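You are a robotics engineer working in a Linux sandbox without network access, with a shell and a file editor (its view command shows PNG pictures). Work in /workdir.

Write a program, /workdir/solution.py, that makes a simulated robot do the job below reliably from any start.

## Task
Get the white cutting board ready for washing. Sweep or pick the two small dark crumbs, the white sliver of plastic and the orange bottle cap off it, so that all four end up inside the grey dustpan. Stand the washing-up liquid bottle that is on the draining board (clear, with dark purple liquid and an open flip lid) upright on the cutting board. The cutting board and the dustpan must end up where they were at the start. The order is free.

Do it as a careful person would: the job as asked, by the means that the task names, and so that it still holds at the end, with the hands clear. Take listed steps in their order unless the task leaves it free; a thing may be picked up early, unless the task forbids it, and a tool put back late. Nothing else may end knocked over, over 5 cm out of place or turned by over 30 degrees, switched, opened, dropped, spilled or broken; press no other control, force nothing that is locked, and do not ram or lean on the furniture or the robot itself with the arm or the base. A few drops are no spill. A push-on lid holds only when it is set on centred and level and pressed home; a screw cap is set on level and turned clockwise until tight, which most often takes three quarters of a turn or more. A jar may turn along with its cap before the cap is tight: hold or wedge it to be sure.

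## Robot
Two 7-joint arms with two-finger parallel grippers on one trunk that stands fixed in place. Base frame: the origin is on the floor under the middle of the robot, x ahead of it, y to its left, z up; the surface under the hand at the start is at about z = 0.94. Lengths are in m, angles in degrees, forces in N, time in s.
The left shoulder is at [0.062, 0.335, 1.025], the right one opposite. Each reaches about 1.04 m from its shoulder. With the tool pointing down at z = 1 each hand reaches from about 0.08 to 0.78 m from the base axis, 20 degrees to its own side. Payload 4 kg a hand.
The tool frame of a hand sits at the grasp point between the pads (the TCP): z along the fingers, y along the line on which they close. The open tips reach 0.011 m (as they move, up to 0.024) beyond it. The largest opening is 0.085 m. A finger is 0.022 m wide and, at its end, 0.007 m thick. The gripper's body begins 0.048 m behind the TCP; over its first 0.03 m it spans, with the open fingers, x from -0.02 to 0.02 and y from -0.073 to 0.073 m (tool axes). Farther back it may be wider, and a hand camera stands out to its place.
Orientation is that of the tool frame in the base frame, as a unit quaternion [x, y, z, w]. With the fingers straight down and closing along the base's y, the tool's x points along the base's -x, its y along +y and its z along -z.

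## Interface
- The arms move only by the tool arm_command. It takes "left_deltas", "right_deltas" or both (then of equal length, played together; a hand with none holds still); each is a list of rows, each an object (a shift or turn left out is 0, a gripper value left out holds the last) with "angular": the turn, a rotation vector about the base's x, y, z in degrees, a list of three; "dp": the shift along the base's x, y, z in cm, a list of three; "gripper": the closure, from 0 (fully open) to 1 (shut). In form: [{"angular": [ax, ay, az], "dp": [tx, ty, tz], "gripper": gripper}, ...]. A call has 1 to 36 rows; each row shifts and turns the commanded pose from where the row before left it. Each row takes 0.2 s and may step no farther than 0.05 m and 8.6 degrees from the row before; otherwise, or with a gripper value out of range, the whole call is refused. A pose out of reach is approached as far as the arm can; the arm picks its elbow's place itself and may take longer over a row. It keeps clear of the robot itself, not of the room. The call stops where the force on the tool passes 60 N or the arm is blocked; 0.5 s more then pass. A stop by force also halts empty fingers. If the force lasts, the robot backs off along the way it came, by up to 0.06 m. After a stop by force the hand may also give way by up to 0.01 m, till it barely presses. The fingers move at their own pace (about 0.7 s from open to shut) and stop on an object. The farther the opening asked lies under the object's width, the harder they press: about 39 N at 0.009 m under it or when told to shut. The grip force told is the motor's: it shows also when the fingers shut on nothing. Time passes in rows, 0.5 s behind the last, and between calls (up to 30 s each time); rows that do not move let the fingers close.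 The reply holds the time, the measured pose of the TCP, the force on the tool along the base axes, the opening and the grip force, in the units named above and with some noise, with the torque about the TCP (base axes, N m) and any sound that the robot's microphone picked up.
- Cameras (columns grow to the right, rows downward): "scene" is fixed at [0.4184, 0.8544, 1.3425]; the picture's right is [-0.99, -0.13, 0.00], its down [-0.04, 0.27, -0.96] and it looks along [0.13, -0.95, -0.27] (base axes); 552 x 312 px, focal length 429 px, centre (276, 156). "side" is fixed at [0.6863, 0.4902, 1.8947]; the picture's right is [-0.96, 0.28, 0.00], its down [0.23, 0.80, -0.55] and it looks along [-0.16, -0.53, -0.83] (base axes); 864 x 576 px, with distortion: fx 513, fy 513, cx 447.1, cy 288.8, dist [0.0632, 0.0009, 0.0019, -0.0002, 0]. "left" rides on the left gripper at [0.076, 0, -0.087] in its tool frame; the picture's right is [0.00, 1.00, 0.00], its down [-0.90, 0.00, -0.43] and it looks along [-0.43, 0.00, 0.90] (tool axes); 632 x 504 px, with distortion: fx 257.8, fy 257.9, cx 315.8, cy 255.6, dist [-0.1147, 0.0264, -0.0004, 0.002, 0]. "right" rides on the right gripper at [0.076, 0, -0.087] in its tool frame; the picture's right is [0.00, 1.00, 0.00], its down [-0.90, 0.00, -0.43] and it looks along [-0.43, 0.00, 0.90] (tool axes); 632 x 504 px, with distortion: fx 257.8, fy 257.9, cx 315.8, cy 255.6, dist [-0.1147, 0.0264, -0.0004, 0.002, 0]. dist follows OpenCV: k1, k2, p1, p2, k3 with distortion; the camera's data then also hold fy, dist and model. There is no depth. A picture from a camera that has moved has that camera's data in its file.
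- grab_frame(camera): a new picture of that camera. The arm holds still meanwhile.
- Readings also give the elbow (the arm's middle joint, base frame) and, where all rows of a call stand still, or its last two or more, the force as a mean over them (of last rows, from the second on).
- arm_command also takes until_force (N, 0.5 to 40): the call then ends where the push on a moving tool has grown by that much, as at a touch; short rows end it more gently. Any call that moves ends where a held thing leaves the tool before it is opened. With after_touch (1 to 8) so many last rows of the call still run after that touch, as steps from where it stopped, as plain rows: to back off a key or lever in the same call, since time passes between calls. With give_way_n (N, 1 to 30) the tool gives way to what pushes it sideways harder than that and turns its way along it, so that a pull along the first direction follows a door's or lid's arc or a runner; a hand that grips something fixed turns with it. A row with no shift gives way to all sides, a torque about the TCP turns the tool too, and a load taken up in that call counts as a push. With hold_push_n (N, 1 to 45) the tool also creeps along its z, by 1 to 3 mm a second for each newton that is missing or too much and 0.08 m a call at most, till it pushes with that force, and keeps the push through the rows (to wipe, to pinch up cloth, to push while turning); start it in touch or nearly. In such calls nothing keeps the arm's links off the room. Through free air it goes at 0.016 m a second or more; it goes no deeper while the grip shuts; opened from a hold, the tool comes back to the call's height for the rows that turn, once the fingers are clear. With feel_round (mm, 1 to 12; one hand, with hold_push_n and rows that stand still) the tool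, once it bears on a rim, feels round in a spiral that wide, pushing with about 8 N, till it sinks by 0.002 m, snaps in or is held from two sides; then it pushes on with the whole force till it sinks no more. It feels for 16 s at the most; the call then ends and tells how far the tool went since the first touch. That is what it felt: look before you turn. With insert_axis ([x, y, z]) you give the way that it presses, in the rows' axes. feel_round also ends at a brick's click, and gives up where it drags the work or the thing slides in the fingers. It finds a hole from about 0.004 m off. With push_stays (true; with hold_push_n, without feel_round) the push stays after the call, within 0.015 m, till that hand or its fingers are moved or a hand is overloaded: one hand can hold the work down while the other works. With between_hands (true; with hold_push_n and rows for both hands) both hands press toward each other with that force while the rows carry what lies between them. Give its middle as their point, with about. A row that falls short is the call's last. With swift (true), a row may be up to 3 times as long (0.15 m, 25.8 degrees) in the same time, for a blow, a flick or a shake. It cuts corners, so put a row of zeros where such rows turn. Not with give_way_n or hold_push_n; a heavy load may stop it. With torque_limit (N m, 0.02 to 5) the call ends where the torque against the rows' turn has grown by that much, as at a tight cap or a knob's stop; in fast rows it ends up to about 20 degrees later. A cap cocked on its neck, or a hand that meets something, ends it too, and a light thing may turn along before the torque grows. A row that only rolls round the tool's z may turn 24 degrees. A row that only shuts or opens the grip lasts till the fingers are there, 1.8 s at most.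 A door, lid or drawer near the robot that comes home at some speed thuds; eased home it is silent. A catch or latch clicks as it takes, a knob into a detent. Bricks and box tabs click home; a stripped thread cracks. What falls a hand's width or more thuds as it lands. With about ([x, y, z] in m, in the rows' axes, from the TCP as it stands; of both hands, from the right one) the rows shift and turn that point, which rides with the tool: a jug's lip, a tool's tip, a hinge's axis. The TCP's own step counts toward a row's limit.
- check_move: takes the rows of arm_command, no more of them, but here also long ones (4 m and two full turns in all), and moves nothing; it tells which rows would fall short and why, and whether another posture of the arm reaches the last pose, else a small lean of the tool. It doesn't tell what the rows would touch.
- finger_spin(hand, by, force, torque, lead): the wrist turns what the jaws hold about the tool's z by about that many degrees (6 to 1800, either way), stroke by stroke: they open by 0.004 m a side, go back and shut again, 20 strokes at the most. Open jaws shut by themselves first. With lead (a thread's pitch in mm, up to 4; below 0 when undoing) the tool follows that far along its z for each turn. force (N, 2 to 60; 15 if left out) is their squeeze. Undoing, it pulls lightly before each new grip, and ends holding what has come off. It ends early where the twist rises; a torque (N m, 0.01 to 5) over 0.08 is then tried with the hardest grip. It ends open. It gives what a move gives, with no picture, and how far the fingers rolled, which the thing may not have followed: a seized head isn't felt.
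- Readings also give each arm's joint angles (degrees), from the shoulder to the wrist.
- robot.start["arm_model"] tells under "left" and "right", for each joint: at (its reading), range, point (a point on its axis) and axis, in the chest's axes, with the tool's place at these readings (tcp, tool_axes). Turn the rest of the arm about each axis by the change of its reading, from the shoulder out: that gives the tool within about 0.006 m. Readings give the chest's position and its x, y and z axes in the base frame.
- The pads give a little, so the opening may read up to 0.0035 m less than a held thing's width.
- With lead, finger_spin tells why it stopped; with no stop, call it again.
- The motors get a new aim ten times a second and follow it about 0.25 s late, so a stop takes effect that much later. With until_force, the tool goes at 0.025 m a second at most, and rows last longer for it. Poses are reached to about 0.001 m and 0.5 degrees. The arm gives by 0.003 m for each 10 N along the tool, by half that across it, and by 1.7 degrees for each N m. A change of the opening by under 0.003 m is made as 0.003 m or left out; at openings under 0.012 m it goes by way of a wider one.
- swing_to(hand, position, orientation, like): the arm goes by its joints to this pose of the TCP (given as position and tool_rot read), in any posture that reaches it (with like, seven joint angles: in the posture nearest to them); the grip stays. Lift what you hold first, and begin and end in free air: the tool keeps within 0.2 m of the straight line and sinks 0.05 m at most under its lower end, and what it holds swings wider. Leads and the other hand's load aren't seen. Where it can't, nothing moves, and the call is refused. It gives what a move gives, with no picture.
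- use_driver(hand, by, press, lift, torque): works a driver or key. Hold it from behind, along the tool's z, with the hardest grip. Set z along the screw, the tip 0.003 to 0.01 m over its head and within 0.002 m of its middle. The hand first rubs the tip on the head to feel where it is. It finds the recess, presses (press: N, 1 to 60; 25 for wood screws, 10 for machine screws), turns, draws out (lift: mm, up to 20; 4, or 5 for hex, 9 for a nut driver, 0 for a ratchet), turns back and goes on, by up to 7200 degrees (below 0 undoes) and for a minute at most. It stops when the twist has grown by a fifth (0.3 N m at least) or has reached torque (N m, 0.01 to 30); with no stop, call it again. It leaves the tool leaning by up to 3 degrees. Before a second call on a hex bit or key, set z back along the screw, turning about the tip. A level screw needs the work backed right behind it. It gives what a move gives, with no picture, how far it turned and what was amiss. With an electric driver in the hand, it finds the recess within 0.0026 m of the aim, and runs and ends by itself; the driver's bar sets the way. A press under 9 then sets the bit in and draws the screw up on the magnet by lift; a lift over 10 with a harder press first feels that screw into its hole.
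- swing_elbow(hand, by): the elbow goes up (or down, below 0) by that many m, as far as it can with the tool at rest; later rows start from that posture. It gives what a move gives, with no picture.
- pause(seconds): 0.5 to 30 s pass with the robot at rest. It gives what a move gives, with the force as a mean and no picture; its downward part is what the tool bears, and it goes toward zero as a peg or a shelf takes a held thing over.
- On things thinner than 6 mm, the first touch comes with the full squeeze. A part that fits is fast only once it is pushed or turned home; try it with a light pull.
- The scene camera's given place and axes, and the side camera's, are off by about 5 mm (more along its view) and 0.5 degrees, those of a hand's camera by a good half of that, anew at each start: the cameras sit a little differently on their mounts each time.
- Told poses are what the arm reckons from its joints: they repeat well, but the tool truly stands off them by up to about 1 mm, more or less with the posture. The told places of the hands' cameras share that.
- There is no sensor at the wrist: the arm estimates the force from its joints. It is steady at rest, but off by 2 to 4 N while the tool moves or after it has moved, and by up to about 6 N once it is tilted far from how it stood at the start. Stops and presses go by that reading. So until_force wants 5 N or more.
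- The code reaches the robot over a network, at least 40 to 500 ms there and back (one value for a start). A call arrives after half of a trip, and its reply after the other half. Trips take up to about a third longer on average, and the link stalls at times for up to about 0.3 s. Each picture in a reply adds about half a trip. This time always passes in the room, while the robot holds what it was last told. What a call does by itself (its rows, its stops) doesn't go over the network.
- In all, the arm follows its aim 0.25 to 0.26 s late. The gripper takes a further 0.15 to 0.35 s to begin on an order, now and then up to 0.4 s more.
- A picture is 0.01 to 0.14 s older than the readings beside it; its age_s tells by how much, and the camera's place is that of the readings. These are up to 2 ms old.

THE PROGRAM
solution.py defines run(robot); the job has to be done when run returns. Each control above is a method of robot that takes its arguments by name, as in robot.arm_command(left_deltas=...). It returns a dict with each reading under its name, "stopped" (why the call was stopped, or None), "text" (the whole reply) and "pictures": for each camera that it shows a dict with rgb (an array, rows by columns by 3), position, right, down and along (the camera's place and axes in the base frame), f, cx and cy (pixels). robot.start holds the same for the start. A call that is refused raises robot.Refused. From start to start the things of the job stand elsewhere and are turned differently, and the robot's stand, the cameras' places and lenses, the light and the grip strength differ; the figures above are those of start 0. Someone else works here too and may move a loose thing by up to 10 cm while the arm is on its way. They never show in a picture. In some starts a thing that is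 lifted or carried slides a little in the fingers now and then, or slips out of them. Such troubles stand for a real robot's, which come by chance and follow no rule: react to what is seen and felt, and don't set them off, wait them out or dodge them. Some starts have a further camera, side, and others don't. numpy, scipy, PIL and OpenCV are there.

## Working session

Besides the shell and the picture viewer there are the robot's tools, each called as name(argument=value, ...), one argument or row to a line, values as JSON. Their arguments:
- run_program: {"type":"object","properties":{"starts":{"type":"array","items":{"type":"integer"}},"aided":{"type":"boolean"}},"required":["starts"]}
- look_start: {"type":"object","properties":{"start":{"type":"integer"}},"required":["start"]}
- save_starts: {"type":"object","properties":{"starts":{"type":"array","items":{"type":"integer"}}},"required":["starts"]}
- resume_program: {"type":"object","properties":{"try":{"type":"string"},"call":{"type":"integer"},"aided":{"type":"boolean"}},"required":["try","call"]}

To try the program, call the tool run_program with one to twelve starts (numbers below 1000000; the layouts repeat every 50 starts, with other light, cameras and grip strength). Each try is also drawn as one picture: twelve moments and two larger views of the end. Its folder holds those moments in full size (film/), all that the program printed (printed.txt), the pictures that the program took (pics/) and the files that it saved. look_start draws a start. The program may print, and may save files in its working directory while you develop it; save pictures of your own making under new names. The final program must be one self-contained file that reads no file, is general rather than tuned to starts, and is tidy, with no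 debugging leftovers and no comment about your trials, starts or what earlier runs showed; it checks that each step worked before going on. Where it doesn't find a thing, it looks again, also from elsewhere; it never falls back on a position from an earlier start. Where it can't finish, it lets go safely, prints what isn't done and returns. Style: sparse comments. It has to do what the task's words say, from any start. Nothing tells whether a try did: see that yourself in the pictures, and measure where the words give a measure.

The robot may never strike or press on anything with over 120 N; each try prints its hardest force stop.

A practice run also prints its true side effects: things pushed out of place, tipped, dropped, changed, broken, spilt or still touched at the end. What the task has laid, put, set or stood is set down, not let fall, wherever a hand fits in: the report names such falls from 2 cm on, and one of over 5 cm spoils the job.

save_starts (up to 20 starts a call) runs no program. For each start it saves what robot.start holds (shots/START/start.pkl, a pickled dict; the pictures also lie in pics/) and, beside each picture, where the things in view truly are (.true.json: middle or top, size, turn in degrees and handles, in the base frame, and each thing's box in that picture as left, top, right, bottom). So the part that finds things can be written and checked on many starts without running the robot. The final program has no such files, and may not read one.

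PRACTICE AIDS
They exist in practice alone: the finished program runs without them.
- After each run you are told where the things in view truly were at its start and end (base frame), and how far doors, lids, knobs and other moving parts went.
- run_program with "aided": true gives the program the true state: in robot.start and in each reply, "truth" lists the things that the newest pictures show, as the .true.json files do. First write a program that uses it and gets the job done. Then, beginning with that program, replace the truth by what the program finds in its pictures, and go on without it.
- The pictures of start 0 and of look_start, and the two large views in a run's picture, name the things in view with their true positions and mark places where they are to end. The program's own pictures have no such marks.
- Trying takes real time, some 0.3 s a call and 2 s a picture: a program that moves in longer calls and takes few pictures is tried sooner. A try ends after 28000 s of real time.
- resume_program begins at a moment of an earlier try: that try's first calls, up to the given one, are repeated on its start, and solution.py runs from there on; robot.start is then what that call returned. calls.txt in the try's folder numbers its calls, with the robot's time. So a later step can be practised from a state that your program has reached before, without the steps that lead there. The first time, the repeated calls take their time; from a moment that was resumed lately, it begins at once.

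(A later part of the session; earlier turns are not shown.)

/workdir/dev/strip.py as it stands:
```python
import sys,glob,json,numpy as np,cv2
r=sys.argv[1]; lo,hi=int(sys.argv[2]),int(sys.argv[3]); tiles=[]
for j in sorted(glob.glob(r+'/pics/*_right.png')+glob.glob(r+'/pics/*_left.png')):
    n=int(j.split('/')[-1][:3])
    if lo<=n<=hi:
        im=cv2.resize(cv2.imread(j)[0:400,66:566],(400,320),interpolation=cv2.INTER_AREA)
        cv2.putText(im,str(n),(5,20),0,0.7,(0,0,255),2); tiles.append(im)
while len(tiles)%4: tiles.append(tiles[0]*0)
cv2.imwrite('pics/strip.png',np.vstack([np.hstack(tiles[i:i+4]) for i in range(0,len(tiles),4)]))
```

View /workdir/runs/030_start47/film.png

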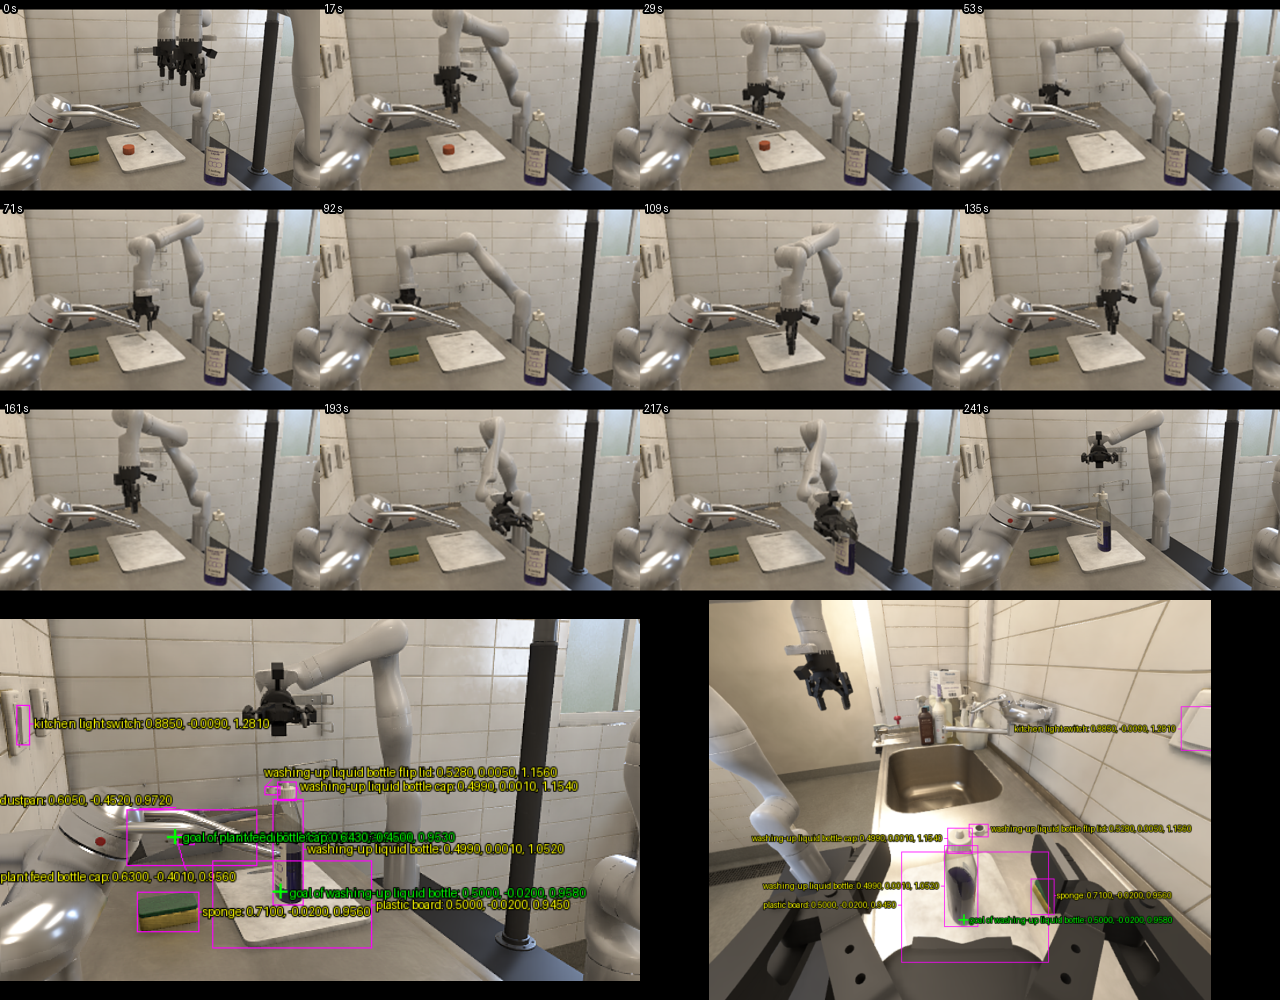

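View /workdir/runs/030_start48/film.png

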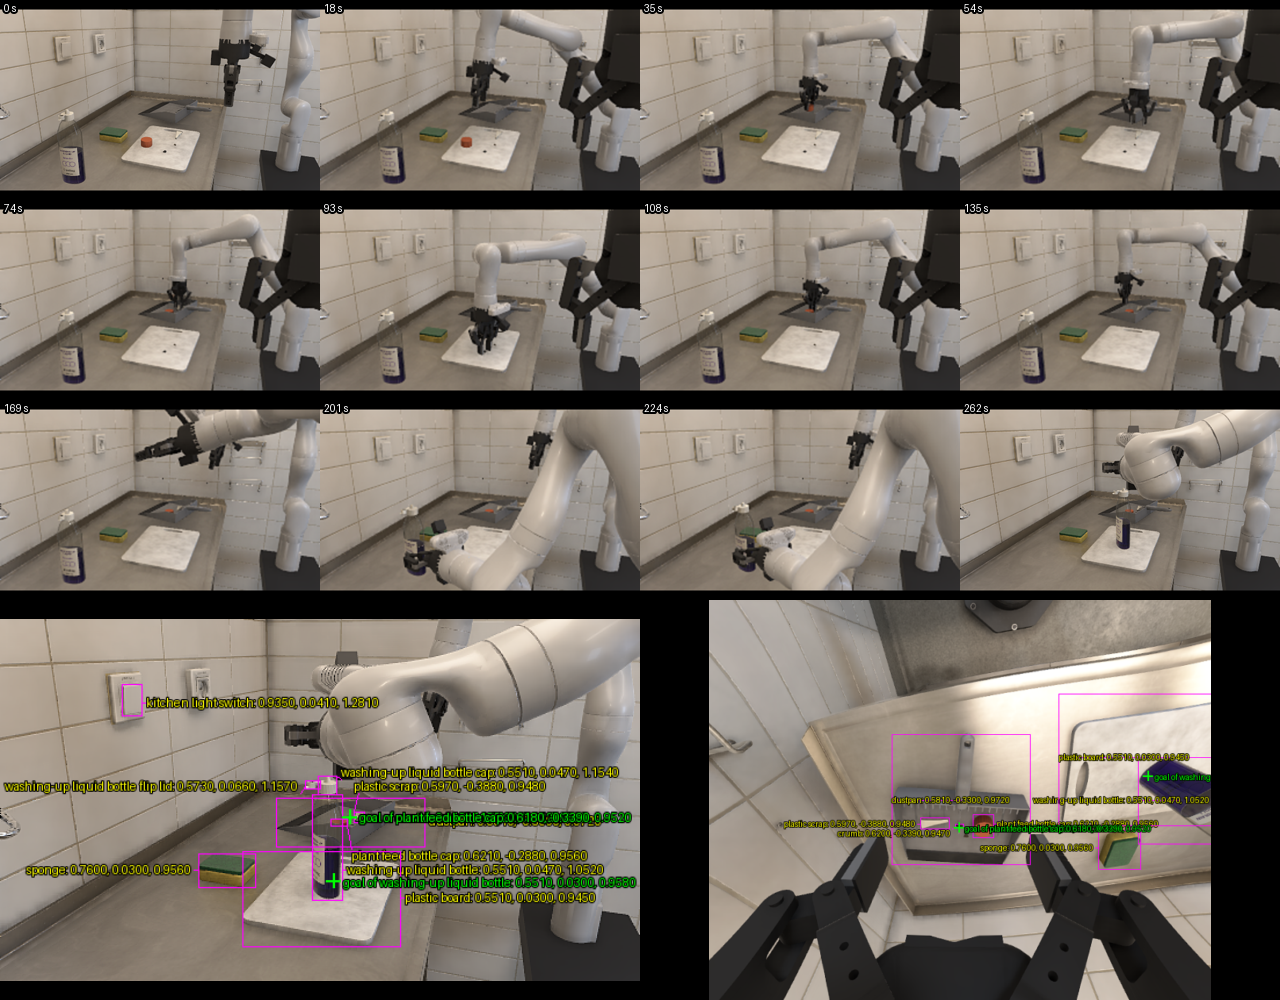

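```bash
cd /workdir && cat src/g_job.py
```

```text
# ---------------------------------------------------------------- the job

LITTER = {'cap': 1, 'sliver': 1, 'crumb': 2}
OPENINGS = {'cap': 0.066, 'sliver': 0.04, 'crumb': 0.033}
SQUEEZES = {'cap': 0.007, 'sliver': 0.008, 'crumb': 0.0055}  # crumbs break under the full squeeze
NARROWEST = 0.0055
HIGHEST = {'cap': 0.014, 'sliver': 0.005, 'crumb': 0.0045}  # for the finger tips, over what the thing lies on
PLAY = {'cap': 0.003, 'sliver': 0.016, 'crumb': 0.007}
TURNS = (0, 90, 45, -45, 0, 90, 60, -60, 20, -75, 75, -20)  # of the fingers round a crumb, try by try
SPOTS = {'cap': (0.03, 0.05), 'sliver': (0.03, -0.05), 'crumb': (0.04, 0)}
LEFT_LOOKS = [((0.33, 0.28, 1.27), 5, 35), ((0.36, 0.18, 1.27), -12, 45), ((0.33, 0.33, 1.25), 10, 12)]
LEFT_READY = np.array([0.33, 0.33, 1.25]), pointing(10, 15)
LEFT_PARK = np.array([0.24, 0.56, 1.25]), pointing(65, 0)
RIGHT_READY = np.array([0.42, -0.3, 1.2]), pointing(-10, 10)
GRIP_HEIGHT, LIFT = 0.11, 0.026


def same(item, other):
    return item.kind == other.kind and distance(item.xy, other.xy) < (0.012 if item.kind == 'crumb' else 0.025)


def astray(place, home):
    return distance(place.xy, home.xy) > 0.015 or abs(wrap(place.yaw - home.yaw)) > 7


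def lacking(items):
    return [kind for kind, count in LITTER.items() if sum(item.kind == kind for item in items) < count]


class Job:
    def __init__(self, robot):
        self.robot = robot
        self.left, self.right = Hand(robot, 'left'), Hand(robot, 'right')
        self.scene = Scene()
        self.stowed, self.loose, self.tried = [], [], []
        self.board_home = self.pan_home = None
        self.bottle_stands = False

    # ------------------------------------------------------------ looking

    def survey_left(self):
        """Finds the bottle and the sponge with the left hand's camera, at first also the board."""
        scene, hand = self.scene, self.left
        scene.bottle = None
        hand.go((at(hand.position, 1.26), hand.rotation), opening=FULL_OPENING)
        for position, azimuth, tilt in LEFT_LOOKS:
            hand.go((np.array(position), pointing(azimuth, tilt)))
            view = hand.look()
            if scene.board is None:
                board = find_outline(view, BOARD_MODEL, (0.52, 0.03), 0.22, np.arange(0, 360, 4))
                scene.board = board if board.score > 0.45 else None
            if scene.board:
                scene.sponge = find_sponge(view, scene.board.xy) or scene.sponge
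                scene.bottle = scene.bottle or self.spot_bottle(view)
            if scene.bottle:
                return
        if scene.board is None:
            raise Trouble('the cutting board was not found')

    def spot_bottle(self, view, least=0.38):
        bottle = find_bottle(view, COUNTER_Z, lambda xy: self.scene.on_counter(xy, 0.07))
        if bottle and self.scene.board_distance(bottle.xy) < 0.01:
            bottle = find_bottle(view, BOARD_Z, self.scene.on_counter)
        return bottle if bottle and bottle.score > least else None

    def hop(self, tip, azimuth, opening):
        """Takes the empty right hand there, above everything on the way."""
        hand, bottle = self.right, self.scene.bottle
        start, height = hand.tip, COUNTER_Z + 0.085
        if distance(start, tip) < 0.04 and abs(azimuth - hand.azimuth) < 30:
            height = 0
        elif bottle and min(distance(p, bottle.xy) for p in np.linspace(start, tip, 20)[1:-1]) < 0.13:
            height = COUNTER_Z + 0.24
        if start[2] < height - 0.01:
            hand.travel([at(start, height)], hand.azimuth)
        over = [at(tip, height)] if tip[2] < height else []
        hand.travel(over + [tip], azimuth, opening=opening)

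    def look_down(self, xy, away, azimuth=None):
        """Looks at a place on the counter from that far, or from higher up where the bottle is near."""
        hand, bottle = self.right, self.scene.bottle
        low, high = hand.azimuths(xy)
        azimuth = np.clip(0 if azimuth is None else azimuth, low, high - 5)
        if bottle and distance(xy + 0.04 * heading(azimuth), bottle.xy) < 0.15:
            away = max(away, 0.36)
        position, rotation = hand.downward(at(xy, COUNTER_Z), azimuth, (0.076 - 0.148 * away, 0, 0.989 * away - 0.087))
        self.hop(position + rotation.apply([0, 0, TIP]), azimuth, FULL_OPENING)
        return hand.look()

    def find_pan(self):
        board = self.scene.board
        for offset, azimuth in (((0.1, -0.38), -15), ((0.2, -0.3), -50), ((0, -0.38), -40)):
            view = self.look_down(board.xy + offset, 0.4, azimuth)
            pan = find_outline(view, PAN_MODEL, board.xy + (0.1, -0.38), 0.28, np.arange(0, 360, 4))
            if pan.score > 0.45:
                self.scene.pan = pan
                return
        raise Trouble('the dustpan was not found')

    def look_into_pan(self, azimuth=None):
        for _ in range(3):
            pan = self.scene.pan
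            view = self.look_down(pan.world([0.06, 0]), 0.26, azimuth)
            pan = find_outline(view, PAN_MODEL, pan.xy, 0.03, pan.yaw + np.arange(-8, 9, 4))
            if pan.score > 0.45:
                self.scene.pan = pan
                return view
            self.find_pan()
        raise Trouble('the dustpan cannot be made out')

    def look_at_board(self):
        for away in (0.26, 0.34):
            board = self.scene.board
            view = self.look_down(board.xy, away)
            board = find_outline(view, BOARD_MODEL, board.xy, 0.12, board.yaw + np.arange(-32, 33, 4))
            if board.score > 0.4:
                self.scene.board = board
                break
        return view

    def litter_in(self, view, centre, half, kinds=LITTER):
        """The litter that a picture shows round a place, the surest first."""
        scene, floor = self.scene, float(self.scene.floor(centre))
        found = [item._replace(xy=view.rescale(item.xy, floor, float(scene.floor(item.xy))))
                 for kind in kinds for item in FINDERS[kind](view, centre, half, floor)]
        if 'crumb' in kinds:
            found = [item for item in found if item.kind != 'crumb' or self.could_be_crumb(item)]
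            found += [item for item in find_crumbs_on_lip(view, scene.pan) if distance(item.xy, centre) < half]
        found = [item for item in found if scene.on_counter(item.xy) and self.in_plain_sight(view, item)]
        return sorted(found, key=lambda item: -item.score)

    def could_be_crumb(self, item):
        scene = self.scene
        least = 0.35 if scene.board_distance(item.xy) < 0.012 else 0.24
        return item.score > least and scene.hole_distance(item.xy) > 0.002 and not on_lip(scene.pan, item.xy)

    def in_plain_sight(self, view, item):
        scene = self.scene
        heights = scene.floor(item.xy) + np.arange(0.7 * HEIGHTS[item.kind], LABEL[1], 0.002)
        sight = view.rescale(item.xy, heights[0], heights[:, None])
        behind_bottle = scene.bottle and np.linalg.norm(sight - scene.bottle.xy, axis=1).min() < BOTTLE_HALF[0]
        return item.kind == 'cap' or (np.all(scene.relief(sight) <= heights) and not behind_bottle)

    def search_views(self, dropped_at):
        """Pictures with the place that each covers, from the likeliest place to the least."""
        scene = self.scene
        yield self.look_into_pan(), scene.pan.world([0.06, 0]), 0.16
        yield self.look_at_board(), scene.board.xy, 0.18
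        if dropped_at is not None:
            for azimuth in (0, -100):
                yield self.look_down(dropped_at, 0.22, azimuth), dropped_at, 0.14
        for azimuth in (-100, -170):
            yield self.look_into_pan(azimuth), scene.pan.world([0.06, 0]), 0.16
        grid = [scene.board.xy + (x, y) for x in (-0.08, 0.08, 0.23) for y in (0.2, 0, -0.2, -0.4)]
        for xy in sorted(grid, key=lambda xy: distance(xy, scene.board.xy if dropped_at is None else dropped_at)):
            with suppress(Trouble):
                yield self.look_down(xy, 0.28), xy, 0.16

    def next_litter(self, dropped_at):
        """Counts what is in the pan and gives a thing that is not, or None."""
        self.stowed, self.loose = [], []
        for number, (view, centre, half) in enumerate(self.search_views(dropped_at)):
            for item in self.litter_in(view, centre, half):
                if not any(same(item, other) for other in self.stowed + self.loose):
                    (self.stowed if self.scene.in_pan(item) else self.loose).append(item)
            wanted = [item for item in self.loose if self.tries(item) < len(TURNS) and (
                item.kind in lacking(self.stowed) or self.scene.board_distance(item.xy) < -0.01)]
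            if number > 0 and not (wanted or lacking(self.stowed)):
                break
            if wanted and number > (2 if lacking(self.stowed + wanted) else 0):
                return min(wanted, key=lambda item: (list(LITTER).index(item.kind), self.tries(item), -item.score))
        return None

    def tries(self, item):
        return sum(same(item, other) for other in self.tried)

    def others(self, item):
        return [other for other in self.stowed + self.loose if not same(item, other)]

    # ------------------------------------------------------------ litter

    def plan_grip(self, item):
        """Place and azimuth for the fingers, so that they come down beside the item and close on nothing else."""
        scene, (low, high) = self.scene, self.right.azimuths(item.xy)
        floor, half, others = float(scene.floor(item.xy)), OPENINGS[item.kind] / 2, self.others(item)
        jaws, around = grid(0.008, half + 0.005), grid(0.013, half + 0.01)
        jaws = jaws[np.abs(jaws[:, 1]) > (item.width - SQUEEZES[item.kind]) / 2 - 0.007]
        body = np.array([*product((-0.1, -0.05, 0.04), (-0.05, 0, 0.05)), (0, -0.08), (0, 0.08)])
        is_crumb = item.kind == 'crumb'
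        turn, slant = is_crumb * TURNS[self.tries(item) % len(TURNS)], is_crumb * scene.slant(item.xy)
        options = []
        for azimuth, aside in product(np.arange(low, high, 3), np.linspace(-1, 1, 5)):
            grip = Place(item.xy + aside * PLAY[item.kind] * heading(azimuth), azimuth, 0)
            if scene.has_room(grip.world(body)) and scene.relief(grip.world(jaws)).max() < floor + HIGHEST[item.kind]:
                cost = abs(azimuth - high + 45) / 200 + aside ** 2
                cost += 0 if item.yaw is None else abs(wrap(azimuth + 90 - item.yaw - turn, 180)) / 15
                cost += 100 * np.mean(scene.relief(grip.world(around), others) > floor + 0.004)
                cost += 1500 * np.abs(grip.axes @ slant) @ (0.008, 0.03) - 900 * slant @ (grip.xy - item.xy)
                options.append(grip._replace(score=cost))
        return min(options, key=lambda grip: grip.score, default=None)

    def close_in(self, item):
        """Hovers over the item and follows it until it is seen right below; gives it as seen there, or None."""
        for _ in range(4):
            grip = self.plan_grip(item)
            if grip is None:
                return item
            self.hop(at(grip.xy, COUNTER_Z + 0.06), grip.yaw, OPENINGS[item.kind])
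            near = [other for other in self.litter_in(self.right.look(), item.xy, 0.05, [item.kind])
                    if distance(other.xy, item.xy) < 0.04 and not any(same(other, done) for done in self.stowed)]
            if not near:
                if self.tries(item) > 2:
                    return item
                break
            seen = min(near, key=lambda other: distance(other.xy, item.xy))
            self.loose = [other for other in self.loose if not same(item, other)]
            if distance(seen.xy, item.xy) < 0.008:
                return seen
            item = seen
        self.tried += [item] * 2
        return None

    def reach_down(self, xy, z, azimuth, opening, beyond=0.008):
        """Feels for the surface at that height with the finger tips; tells how far above it they stopped."""
        hand = self.right
        if abs(azimuth - hand.azimuth) > 15 or abs(opening - hand.opening) > 0.005:
            self.hop(at(xy, hand.tip[2]), azimuth, opening)
        hand.travel([at(xy, z + 0.035), at(xy, z + 0.028)], azimuth, step=0.02)
        hand.touch_down(hand.tip[2] - z + beyond)
        return hand.tip[2] - low_corner(hand.rotation, hand.opening) - z

    def pick(self, item):
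        """Lifts the item; gives the height of the finger tips over its underside, or None."""
        hand, grip, floor = self.right, self.plan_grip(item), float(self.scene.floor(item.xy))
        beyond = -0.003 if item.kind == 'cap' else 0.008
        if grip is None or self.reach_down(grip.xy, floor, grip.yaw, OPENINGS[item.kind], beyond) > HIGHEST[item.kind]:
            return None
        height = hand.tip[2] - floor
        for asked in item.width - SQUEEZES[item.kind] - np.array([0, 0.003, 0.006]):
            hand.set_opening(max(asked, NARROWEST))
            if hand.squeeze > 6 or asked < NARROWEST + 0.0015:
                break
        lifted = hand.travel([at(hand.tip, floor + 0.02)], hand.azimuth, step=0.015)
        return height if lifted and hand.squeeze > 3 else None

    def plan_sweep(self, item, will_do):
        """The shortest stroke, never uphill, that takes a crumb to a place that will do, with its opening; or None."""
        scene, others = self.scene, self.others(item)
        ways = np.r_[scene.pan.yaw + np.arange(0, 360, 22.5), scene.board.yaw + np.arange(0, 360, 90)]
        for length, way in product(np.arange(0.03, 0.26, 0.015), ways):
            stroke = Place(item.xy, way, 0)
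            if not will_do(stroke.world([length, 0]), others):
                continue
            # The lowest finger edge pushes: the inside of the rear finger, or the outside of the shut pair.
            raking = scene.slant(item.xy) @ heading(way) > -0.02
            opening, edge = (OPENINGS['crumb'], -OPENINGS['crumb'] / 2) if raking else (0.002, 0.008)
            fingers = grid(0.0085 + opening / 2, 0.012)
            for aside in (0, 0.005, -0.005, 0.01, -0.01):
                line = stroke.world([(u - edge, aside) for u in np.arange(-0.0145, length, 0.003)])
                heights = scene.relief(line[:, None] + fingers @ stroke.axes, others).max(1)
                if (heights[0] < scene.floor(item.xy) + 0.0045 and np.diff(heights).max() < 0.0001
                        and scene.hole_distance(line).min() > 0.02 and scene.has_room(line, 0.07)):
                    return np.c_[line, heights], opening
        return None

    def sweep(self, stroke, opening):
        hand, way = self.right, bearing(stroke[-1] - stroke[0])
        middle = np.mean(hand.azimuths(stroke.mean(0)))
        azimuth = middle + wrap(way + 90 - middle, 180)
        height = self.reach_down(stroke[0], stroke[0, 2], azimuth, opening)
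        if height < 0.003:
            tips = stroke + [0, 0, max(height, 0) + 0.0012]
            tips[:, 2] += [low_corner(hand.downward(tip, azimuth)[1], opening) for tip in tips]
            hand.travel([*tips, tips[-1] + at(-0.006 * heading(way), 0.006)], azimuth, step=0.008)

    def fetch(self, item):
        """One try at getting the item into the pan; a crumb in an awkward place is first swept out of it."""
        if item.kind == 'crumb' and self.tries(item) % 3 < 2:
            for will_do in (self.scene.handy, self.scene.roomy):
                if will_do(item.xy, self.others(item)):
                    break
                if plan := self.plan_sweep(item, will_do):
                    return self.sweep(*plan)
        height = self.pick(item)
        if height is not None:
            self.stow(item, height)

    def free_spot(self, kind):
        spots = np.array([(u, v) for u in np.arange(0.01, 0.071, 0.01) for v in np.arange(-0.05, 0.051, 0.01)])
        cost = np.linalg.norm(spots - SPOTS[kind], axis=1)
        for other in self.stowed:
            room = 0.033 + 0.018 * ((kind != 'crumb') + (other.kind != 'crumb'))
            cost += 10 * np.maximum(room - np.linalg.norm(spots - self.scene.pan.local(other.xy), axis=1), 0)
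        return self.scene.pan.world(spots[np.argmin(cost)])

    def stow(self, item, height):
        """Carries the held item low into the pan and sets it down."""
        hand, scene = self.right, self.scene
        footprint = patch(max(HALF_SIZES[item.kind]) + 0.014)
        clearance = max(HEIGHTS[item.kind] + 0.005, 0.016)  # enough for a thing that slides down to the finger tips
        for _ in range(3):
            spot = self.free_spot(item.kind)
            way = route(hand.tip[:2], spot, scene.litter_penalty)
            heights = scene.relief(way[:, None] + footprint, self.others(item)).max(1) + clearance
            heights = ndimage.uniform_filter1d(ndimage.maximum_filter1d(heights, 9), 5)
            tips = [at(hand.tip, max(heights[0], hand.tip[2])), *np.c_[way, heights]]
            if not hand.travel(tips, np.clip(hand.azimuth, *hand.azimuths(spot)), step=0.02):
                return
            if self.pan_is_in_place():
                break
            self.relocate_pan_while_holding()
        else:
            raise Trouble('the dustpan keeps moving')
        if not hand.travel([at(spot, PAN_Z + clearance)], hand.azimuth, step=0.015):
            return
        if hand.touch_down(clearance - height + 0.008):
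            hand.shift([0, 0, 0.002])
        hand.set_opening(hand.opening + 0.014)

    def pan_is_in_place(self):
        view, pan = self.right.look(), self.scene.pan
        shown = np.mean([view.sees(at(pan.world(point[:2]), point[2])) for point in PAN_MODEL])
        found = match_outline(view, PAN_MODEL, pan.xy, 0.012, pan.yaw + np.arange(-4, 5, 2), 0.002)[0]
        return shown < 0.15 or found.score / shown > 0.25

    def relocate_pan_while_holding(self):
        hand, pan = self.right, self.scene.pan
        hand.travel([at(hand.tip, COUNTER_Z + 0.17)], hand.azimuth, step=0.025)
        found = find_outline(hand.look(), PAN_MODEL, pan.xy, 0.14, pan.yaw + np.arange(-60, 61, 4))
        if found.score > 0.35:
            self.scene.pan = found

    def release_litter(self):
        """Sets down whatever the right hand may still hold, and lifts the hand."""
        hand = self.right
        floor = float(self.scene.floor(hand.tip[:2]))
        if hand.squeeze > 3 and hand.tip[2] > floor + 0.012:
            hand.touch_down(hand.tip[2] - floor)
        if hand.squeeze > 3 or hand.opening < 0.012:
            hand.set_opening(hand.opening + 0.014)
        if hand.tip[2] < COUNTER_Z + 0.08:
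            hand.travel([at(hand.tip, COUNTER_Z + 0.085)], hand.azimuth, step=0.03)

    def clear_board(self):
        dropped_at = None
        for _ in range(50):
            item = self.next_litter(dropped_at)
            if item is None:
                return
            with suppress(Trouble, self.robot.Refused):
                if seen := self.close_in(item):
                    item = seen
                    self.fetch(item)
            self.tried.append(item)
            dropped_at = self.right.tip[:2]
            self.release_litter()

    # ------------------------------------------------------------ dustpan

    def slide_pan_home(self):
        """Pinches a side wall of the pan and slides it to where it was at the start."""
        hand, scene, home = self.right, self.scene, self.pan_home

        def awkward(uv):
            ends = np.array([scene.pan.world(uv), home.world(uv)])
            return distance(ends[0], hand.shoulder) + 10 * max(0.13 - scene.wall_distance(ends).min(), 0)

        wall = min(((0.005, PAN_SIDE), (0.005, -PAN_SIDE)), key=awkward)
        start, goal, turn = scene.pan.world(wall), home.world(wall), wrap(home.yaw - scene.pan.yaw)
        limit = min(hand.azimuths(start)[1], hand.azimuths(goal)[1] - turn)
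        self.hop(at(start, COUNTER_Z + PAN_WALL + 0.015), limit - (limit - scene.pan.yaw) % 180, 0.036)
        try:
            if not hand.touch_down(0.033):
                hand.set_opening(0)
                pivot, poses = at(start, hand.position[2]), []
                for share in np.linspace(0, 1, 13)[1:]:
                    turned = Rotation.from_euler('z', share * turn, degrees=True)
                    poses.append((pivot + at(share * (goal - start), 0) + turned.apply(hand.position - pivot),
                                  turned * hand.rotation))
                hand.go(*poses, step=0.008)
        finally:
            hand.set_opening(0.03)
            hand.travel([at(hand.tip, COUNTER_Z + 0.085)], hand.azimuth, step=0.02)

    def restore_pan(self):
        for _ in range(3):
            if not astray(self.scene.pan, self.pan_home):
                return
            with suppress(Trouble):
                self.slide_pan_home()
            self.clear_board()

    # ------------------------------------------------------------ bottle

    def side_pose(self, hand, xy, standoff, z):
        """The tool nearly level and facing the place, turned so that the wrist stays clear of the shoulder."""
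        span = distance(xy, hand.shoulder)
        cosines = [(span ** 2 + length ** 2 - 0.34 ** 2) / (2 * span * length) for length in (0.29, 0.41)]
        turn = max(15, np.degrees(np.arccos(np.clip(min(cosines), -1, 1))))
        azimuth = bearing(xy - hand.shoulder[:2]) - hand.side * turn
        return at(xy - standoff * heading(azimuth), z), pointing(azimuth, 80, flipped=True)

    def turn_level(self, hand):
        side = hand.side
        hand.swing((0.54, 0.22 * side, 1.3), pointing(-10 * side, 70, True), [17, -15, 0, 110, 22, 17, -24])
        hand.swing((0.56, 0.18 * side, 1.3), pointing(-38 * side, 85, True), [-9, -4, 0, 116, 77, -49, -65])

    def come_before_bottle(self, hand):
        """Comes down in front of the bottle, after a look from above."""
        scene = self.scene
        for attempt in range(6):
            hand.go((at(hand.position, max(hand.position[2], 1.26)), hand.rotation), opening=FULL_OPENING)
            aside = (0, 0, 0.07, -0.07)[attempt % 4]
            hand.go(self.side_pose(hand, scene.bottle.xy + (0, aside), 0.17, 1.26))
            bottle = self.spot_bottle(hand.look(), 0.33)
            if bottle:
                settled, scene.bottle = distance(bottle.xy, scene.bottle.xy) < 0.025, bottle
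                if settled:
                    z = float(scene.floor(bottle.xy)) + GRIP_HEIGHT
                    hand.go(self.side_pose(hand, bottle.xy, 0.17, 1.26), self.side_pose(hand, bottle.xy, 0.13, z))
                    return
        raise Trouble('the bottle was lost from sight')

    def grip_bottle(self, hand):
        scene = self.scene
        for _ in range(5):
            bottle = self.spot_bottle(hand.look(), 0.5)
            if bottle is None or distance(bottle.xy, scene.bottle.xy) > 0.025:
                scene.bottle = bottle or scene.bottle
                self.come_before_bottle(hand)
                continue
            scene.bottle, z = bottle, float(scene.floor(bottle.xy)) + GRIP_HEIGHT
            hand.go(self.side_pose(hand, bottle.xy, 0.075, z))
            bottle = self.spot_bottle(hand.look(), 0.45)
            if bottle and distance(bottle.xy, scene.bottle.xy) < 0.008:
                position, rotation = self.side_pose(hand, scene.bottle.xy, 0, z)
                hand.go((position, rotation), step=0.015)
                across = np.linalg.norm(2 * BOTTLE_HALF * (bottle.axes @ rotation.apply([0, 1, 0])[:2]))
                hand.set_opening(across - 0.002)
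                hand.set_opening(0)
                if hand.opening > 0.03:
                    return
            self.back_off(hand)
        raise Trouble('the bottle could not be gripped')

    def back_off(self, hand):
        hand.set_opening(FULL_OPENING)
        along = hand.rotation.apply([0, 0, 1])
        ahead = heading(bearing(along))
        hand.shift(at(-ahead * max(0.12 - (self.scene.bottle.xy - hand.position[:2]) @ ahead, 0), 0))

    def carry_bottle(self, hand, goal):
        """Carries the bottle low, watching it for sliding; ends at the goal, or earlier where it needs a new grip."""
        scene, start = self.scene, hand.position
        first_dip = liquid_dip(view := hand.look(), start)
        if first_dip is None:
            return 0
        far_edge = (view.origin[2] - (start[2] - GRIP_HEIGHT) - LIQUID[1]) / first_dip
        way = route(start[:2], goal, scene.bottle_penalty)
        edge = scene.board_distance(way)
        index, slid, xy = -1, 0, start[:2]
        while True:
            held = hand.go(self.side_pose(hand, xy, 0, COUNTER_Z + LIFT + GRIP_HEIGHT + slid), step=0.012)
            dip = liquid_dip(hand.look(), hand.position)
            now = slid if dip is None else (dip - first_dip) * far_edge
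            astride = abs(scene.board_distance(xy)) < 0.037
            if hand.opening < 0.015 or (not astride and (not held or dip is None or now > 0.018)):
                return max(now, slid)
            if now > slid + 0.004:
                slid = now + 0.002
            elif index == len(way) - 1:
                return slid
            else:
                index = min(index + (2 if -0.02 < edge[max(index, 0)] < 0.075 else 7), len(way) - 1)
                xy = way[index]

    def set_bottle_down(self, hand, slid):
        rest = float(self.scene.floor(hand.position[:2])) + GRIP_HEIGHT
        for _ in range(2):
            if hand.position[2] > rest + slid + 0.006:
                hand.touch_down(hand.position[2] - rest + 0.006)
        self.scene.bottle = self.scene.bottle._replace(xy=hand.position[:2])
        self.back_off(hand)

    def stand_bottle(self):
        scene = self.scene
        self.hop(RIGHT_READY[0] - [0, 0, TIP], -10, FULL_OPENING)
        self.right.go(RIGHT_READY)
        self.survey_left()
        if scene.bottle is None:
            raise Trouble('the bottle was not found')
        hand = self.left if distance(scene.bottle.xy, self.left.shoulder) > 0.56 else self.right
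        self.left.go(LEFT_READY if hand is self.left else LEFT_PARK)
        self.turn_level(hand)
        self.come_before_bottle(hand)
        try:
            for _ in range(10):
                self.grip_bottle(hand)
                self.set_bottle_down(hand, self.carry_bottle(hand, scene.board.world([-0.02, 0])))
                bottle = self.spot_bottle(hand.look(), 0.55)
                if bottle and scene.board_distance(bottle.xy) < -0.05:
                    self.bottle_stands = True
                    return
        finally:
            if 0.015 < hand.opening < 0.075:
                self.set_bottle_down(hand, 0)
            hand.shift([0, 0, max(1.26 - hand.position[2], 0)], step=0.04)

    # ------------------------------------------------------------ the whole

    def prepare(self):
        self.survey_left()
        self.left.go(LEFT_PARK)
        self.look_at_board()
        self.find_pan()
        self.board_home, self.pan_home = self.scene.board, self.scene.pan

    def report(self):
        for name, place, home in (('cutting board', self.scene.board, self.board_home),
                                  ('dustpan', self.scene.pan, self.pan_home)):
            if home and astray(place, home):
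                print(f'Not done: the {name} is not where it was.')
        for kind in lacking(self.stowed):
            print(f'Not done: a {kind} is not seen in the dustpan.')
        if not self.bottle_stands:
            print('Not done: the bottle is not seen standing on the cutting board.')


def run(robot):
    job = Job(robot)
    for step in (job.prepare, job.clear_board, job.restore_pan, job.stand_bottle):
        try:
            step()
        except (Trouble, robot.Refused) as trouble:
            print('Trouble:', trouble)
            if job.pan_home is None:
                break
    job.report()
```

```bash
cd /workdir && for s in 40 41 42 43 44 45 46 47 48 49; do echo -n "$s: "; awk '{printf "%s", ($4=="grab_frame"?"g":($4=="swing_to"?"S":"a"))}' runs/030_start$s/calls.txt; echo; done; for s in 400 401 403 407 411 425 428 430 431 433 436 437; do echo -n "$s: "; awk '{printf "%s", ($4=="grab_frame"?"g":($4=="swing_to"?"S":"a"))}' runs/029_start$s/calls.txt; echo; done; ls runs/030_start42 runs/030_start42/pics | head -80
```

```text
40: aagaagagagagagaaaaagaaaaaagagagaaaaagaaaaaagagagaaaaagaaaaaagagagaaaaagaaaaaagagaaaagaSSaagagagaaagagagagagagagagagagagagagagagagagagagagagaaaga
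41: aagaagagagagagaaaaagaaaaaagagagaaaaagaaaaaagagagaaaaagaaaaaagagagaaaaagaaaaaagagaaaagaSSaagagagaaagagagagagagagagagagagagagagagagagagagagaaaga
42: aagaagagagagagaaaaagaaaaaagagagaaaaagaaaaaagagagaaaaaaaagagagaaaaagaaaaaagagaaaagaSSaagagagaaagagagagagagagagagagagagagagagaaaga
43: aagaagagagagagaaaaagaaaaaagagagaaaaagaaaaaagagagaaaaagaaaaaagagagaaaaagaaaaaagagaaaagaSSaagagagaaagagagagagagagagagagagagagagagaaaga
44: aagaagagagagagaaaaagaaaaaagagagaaaaagaaaaaagagagaaaaagaaaaaagagagaaaaagaaaaaagagaaaagaSSaagagagaaagagagagagagagagagagagagagagagagagaaaga
45: aagaagagagagagaaaaagaaaaaagagagaaaaagaaaaaagagagaaaaagaaaaaagagagaaaaaagaaaaaagagaaaagaSSaagagagaaagagagagagagagagagagagagagagagagagagagagaaaga
46: aagaagagagagagaaaaagaaaaaagagagaaaaagaaaaaagagagaaaaagaaaaaagagagaaaaaagaaaaaagagaaaagaSSaagagagaaagagagagagagagagagagagagagagagagagagaaaga
47: aagaagagagagagaaaaaaagagagaaaaagaaaaaagagagaaaaagaaaaaagagagaaaaagaaaaaagagagaaaaagaaaaaagagaaaagaSSaagagagaaagagaaggagaaagagagagagagagagagagagagagagagagagagaaaga
48: aagaagagagagagaaaaagaaaaaagagagaaaaagaaaaaagagagaaaaagaaaaaagagagaaaaagaaaaaagagaaaagaSSaagagagaaagagagagaaggagaaagagagagaaaggagaaagagagagagagagagagagagagagagagaaaga
49: aagaagagagagagaaaaagaaaaaagagagaaaaagaaaaaagagagaaaaagaaaaaagagagaaaaagaaaaaagagaaaagaSSaagagagaaagagagagagagagagagagagagagagagagagagagagagaaaga
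400: aagaagagagagagaaaaagaaaaaagagagaaaaagaaaaaagagagaaaaagaaaaaagagagaaaaagaaaaaagagaaaagaSSaagagagaaagagagagagagagagagagagagagagagagagagagagagaaaga
401: aagaagagagagagaaaaagaaaaaagagagaaaaagaaaaaagagagaaaaagaaaaaagagagaaaaaagaaaaaagagaaaagaSSaagagagaaagagagagagagagagagagagagagagagagaaaga
403: aagaagagagagagaaaaagaaaaaagagagaaaaagaaaaaagagagaaaaagaaaaaagagagaaaaaagaaaaaagagaaaagaSSaagagagaaagagagagagagagagagagagagagagagagagaaaga
407: aagaagagagagagaaaaagaaaaaagagagaaaaagaaaaaagagagaaaaagaaaaaagagagaaaaaagaaaaaagagaaaagaSSaagagagaaagagagagagagagagagagagagagagagagagagaaaga
411: aagaagagagagagaaaaaaagagagaaaaagaaaaaagagagaaaaaaaagagagagaaaaagaaaaaagagagaaaagaSSaagagagaaagagaaggagaaagagagagagagagagagagagagagagagagagagaaaga
425: aagaagagagagagaaaaagaaaaaagagagaaaaagaaaaaagagagaaaaagaaaaaagagagaaaaagaaaaaagagaaaagaSSaagagagaaagagagagagagagagagagagagagagagagagagagaaaga
428: aagaagagagagagaaaaagaaaaaagagagaaaaagaaaaaagagagaaaaagaaaaaagagagaaaaaagaaaaaagagaaaagaSSaagagagaaagagagagagagagagagagagagagagagagagagagagagaaaga
430: aagaagagagagagaaaaagaaaaaagagagaaaaagaaaaaagagagaaaaagaaaaaagagagaaaaaaaagagagaaaaaaaaagagagaaaaaaaagagagaaaaaaagagagaaaaaaagagagaaaaaaagaaaaaagagaaaagaSSaagagagaaagagagagagagagagagagagagagagagagagaaaga
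431: aagaagagagagagaaaaagaaaaaagagagaaaaagaaaaaagagagaaaaagaaaaaagagagaaaaagaaaaaagagaaaagaSSaagagagaaagagagagagagagagagagagagagagagagagagagagagaaaga
433: aagaagagagagagaaaaagaaaaaagagagaaaaagaaaaaagagagaaaaagaaaaaagagagaaaaagaaaaaagagaaaagaSSaagagagaaagagagagagagagagagagagagagagagagagagagagaaaga
436: aagaagagagagagaaaaagaaaaaagagagaaaaagaaaaaagagagaaaaagaaaaaagagagaaaaaagaaaaaagagaaaagaSSaagagagaaagagagagagagagagagagagagagagagagaaaga
437: aagaagagagagagaaaaagaaaaaagagagaaaaagaaaaaagagagaaaaagaaaaaagagagaaaaagaaaaaagagaaaagaSSaagagagaaagagagagagagagagagagagagagagagagagagagagaaaga
runs/030_start42:
calls.txt
film
film.png
pics
printed.txt
solution.py

runs/030_start42/pics:
000_left.json
000_left.png
000_right.json
000_right.png
000_scene.json
000_scene.png
000_side.json
000_side.png
003_left.json
003_left.png
007_right.json
007_right.png
010_right.json
010_right.png
012_right.json
012_right.png
015_right.json
015_right.png
017_right.json
017_right.png
025_right.json
025_right.png
034_right.json
034_right.png
036_right.json
036_right.png
039_right.json
039_right.png
047_right.json
047_right.png
056_right.json
056_right.png
058_right.json
058_right.png
061_right.json
061_right.png
072_right.json
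072_right.png
075_right.json
075_right.png
077_right.json
077_right.png
085_right.json
085_right.png
093_right.json
093_right.png
095_right.json
095_right.png
101_left.json
101_left.png
108_left.json
108_left.png
111_left.json
111_left.png
113_left.json
113_left.png
117_left.json
117_left.png
120_left.json
120_left.png
122_left.json
122_left.png
124_left.json
124_left.png
126_left.json
126_left.png
128_left.json
128_left.png
130_left.json
130_left.png
132_left.json
```

```bash
cd /workdir && python dev/strip.py runs/030_start42 56 93 && cp pics/strip.png pics/strip42.png && python dev/strip.py runs/030_start47 12 62 && cp pics/strip.png pics/strip47.png; ls runs/030_start47/pics/*.png | xargs -n1 basename | tr '\n' ' '; echo; ls runs/030_start48/pics/*.png | xargs -n1 basename | tr '\n' ' '; echo;  ls runs/029_start430/pics/*.png | xargs -n1 basename | tr '\n' ' '
```

```text
000_left.png 000_right.png 000_scene.png 000_side.png 003_left.png 007_right.png 010_right.png 012_right.png 015_right.png 017_right.png 027_right.png 030_right.png 032_right.png 040_right.png 048_right.png 051_right.png 053_right.png 062_right.png 070_right.png 073_right.png 075_right.png 083_right.png 091_right.png 093_right.png 096_right.png 103_right.png 111_right.png 114_right.png 119_left.png 127_right.png 130_right.png 132_right.png 136_right.png 138_right.png 142_right.png 143_right.png 145_right.png 149_right.png 151_right.png 154_right.png 156_right.png 158_right.png 160_right.png 162_right.png 164_right.png 166_right.png 168_right.png 170_right.png 172_right.png 174_right.png 176_right.png 179_right.png 181_right.png 183_right.png 185_right.png 189_right.png 
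000_left.png 000_right.png 000_scene.png 000_side.png 003_left.png 007_right.png 010_right.png 012_right.png 015_right.png 017_right.png 025_right.png 034_right.png 036_right.png 039_right.png 047_right.png 056_right.png 058_right.png 061_right.png 069_right.png 077_right.png 080_right.png 082_right.png 090_right.png 098_right.png 100_right.png 106_left.png 113_left.png 116_left.png 118_left.png 122_left.png 125_left.png 127_left.png 129_left.png 132_left.png 133_left.png 136_left.png 140_left.png 142_left.png 144_left.png 147_left.png 151_left.png 152_left.png 154_left.png 159_left.png 161_left.png 163_left.png 165_left.png 168_left.png 170_left.png 172_left.png 174_left.png 176_left.png 178_left.png 180_left.png 182_left.png 184_left.png 187_left.png 189_left.png 193_left.png 
000_left.png 000_right.png 000_scene.png 000_side.png 003_left.png 007_right.png 010_right.png 012_right.png 015_right.png 017_right.png 025_right.png 034_right.png 036_right.png 039_right.png 047_right.png 055_right.png 058_right.png 060_right.png 068_right.png 076_right.png 079_right.png 081_right.png 092_right.png 095_right.png 097_right.png 109_right.png 111_right.png 113_right.png 124_right.png 126_right.png 129_right.png 138_right.png 140_right.png 143_right.png 152_right.png 154_right.png 156_right.png 166_right.png 173_right.png 175_right.png 181_left.png 188_left.png 190_left.png 192_left.png 197_left.png 199_left.png 201_left.png 203_left.png 205_left.png 207_left.png 209_left.png 211_left.png 213_left.png 215_left.png 217_left.png 219_left.png 221_left.png 223_left.png 226_left.png 228_left.png 230_left.png 234_left.png 
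```

View /workdir/pics/strip42.png

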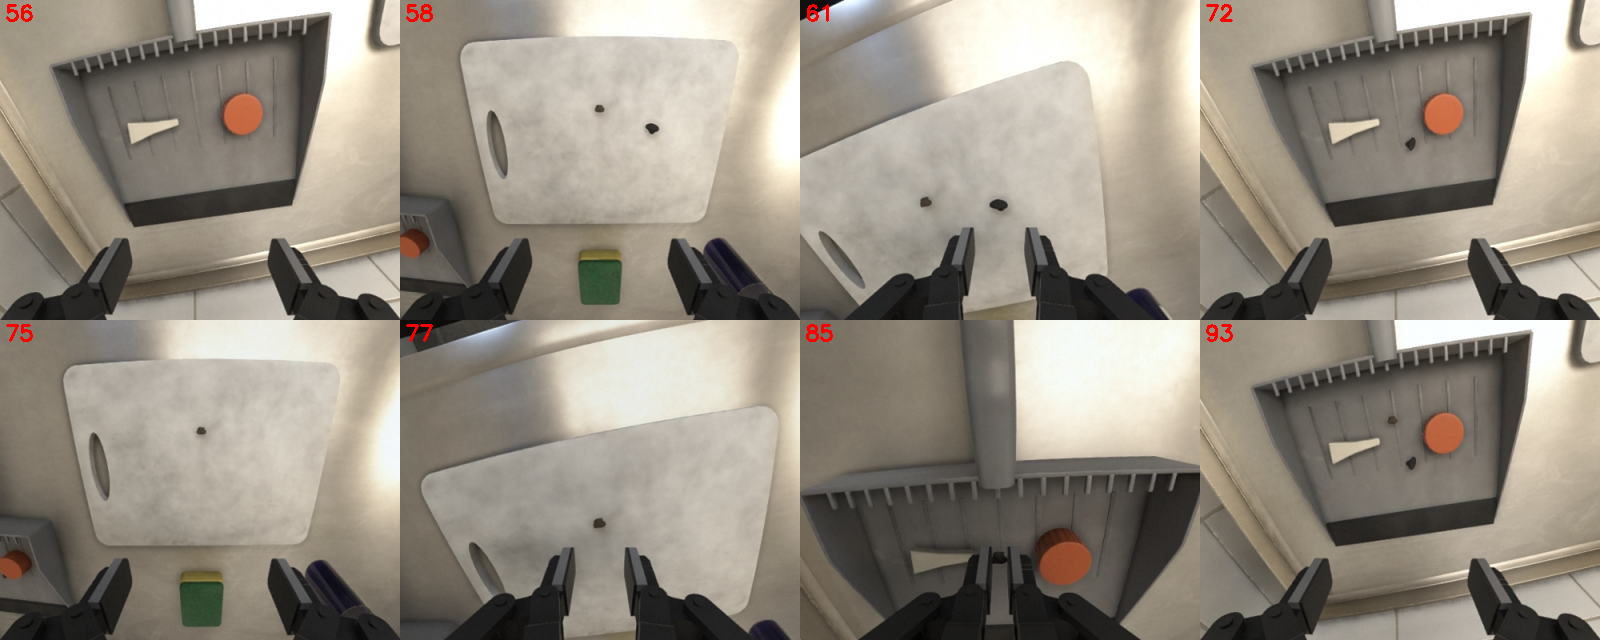

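View /workdir/pics/strip47.png

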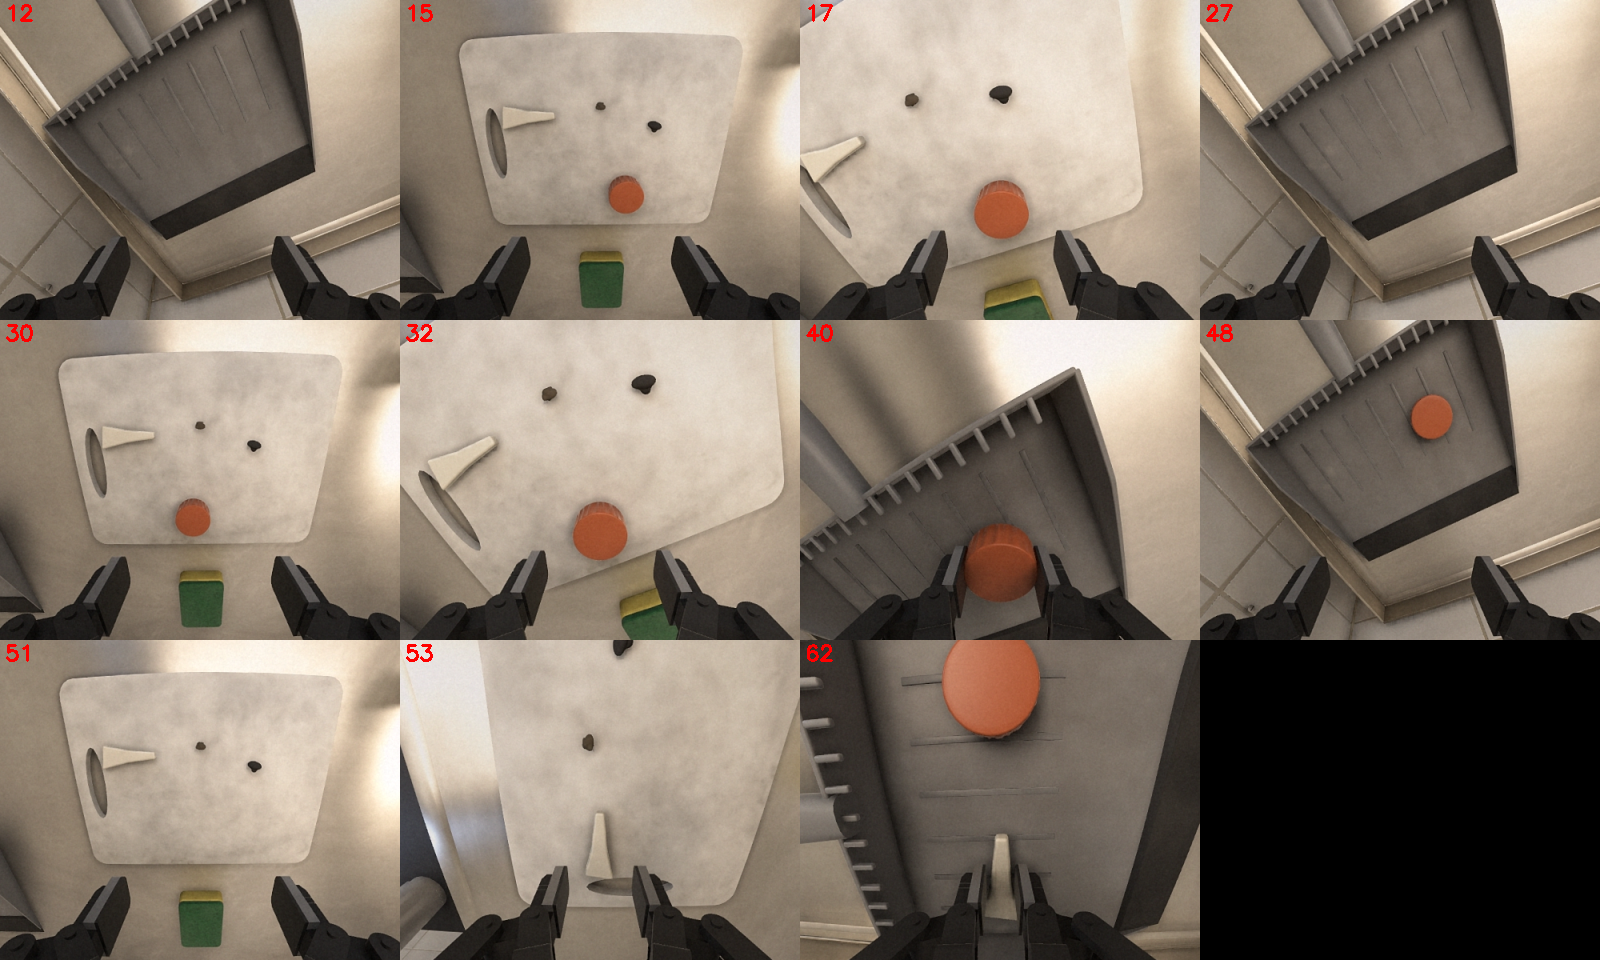

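```bash
cd /workdir && python dev/strip.py runs/029_start430 79 173 && cp pics/strip.png pics/strip430.png && python dev/strip.py runs/030_start48 118 163 && cp pics/strip.png pics/strip48.png; sed -n 60,150p runs/029_start430/calls.txt | awk '{printf "%s:%s%s ", $1,$2,($4=="grab_frame"?"g":"")}'
```

```text
60:104.9 61:104.9g 62:108.3 63:108.4g 64:110.8 65:110.9g 66:112.1 67:116.6 68:118.2 69:119.2 70:121.8 71:123.0 72:124.1 73:127.8 74:127.9g 75:131.2 76:131.4g 77:133.9 78:134.0g 79:135.0 80:136.8 81:137.8 82:142.1 83:143.4 84:144.4 85:145.6 86:146.8 87:150.5 88:150.6g 89:153.9 90:154.0g 91:157.2 92:157.3g 93:158.7 94:159.7 95:163.8 96:165.0 97:166.0 98:167.2 99:168.3 100:172.1 101:172.2g 102:175.5 103:175.6g 104:180.2 105:180.3g 106:181.6 107:186.0 108:187.1 109:188.1 110:189.3 111:190.5 112:194.2 113:194.3g 114:197.6 115:197.7g 116:202.3 117:202.4g 118:203.7 119:207.9 120:209.1 121:210.6 122:211.7 123:213.1 124:217.1 125:217.1g 126:220.4 127:220.5g 128:224.1 129:224.1g 130:225.2 131:226.8 132:227.8 133:231.8 134:233.6 135:234.6 136:241.4 137:241.5g 138:242.6 139:245.2 140:246.0 141:247.2 142:248.4 143:250.1 144:250.1g 145:253.8 146:253.9g 147:257.4 148:259.2 149:259.9 150:262.5 
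```

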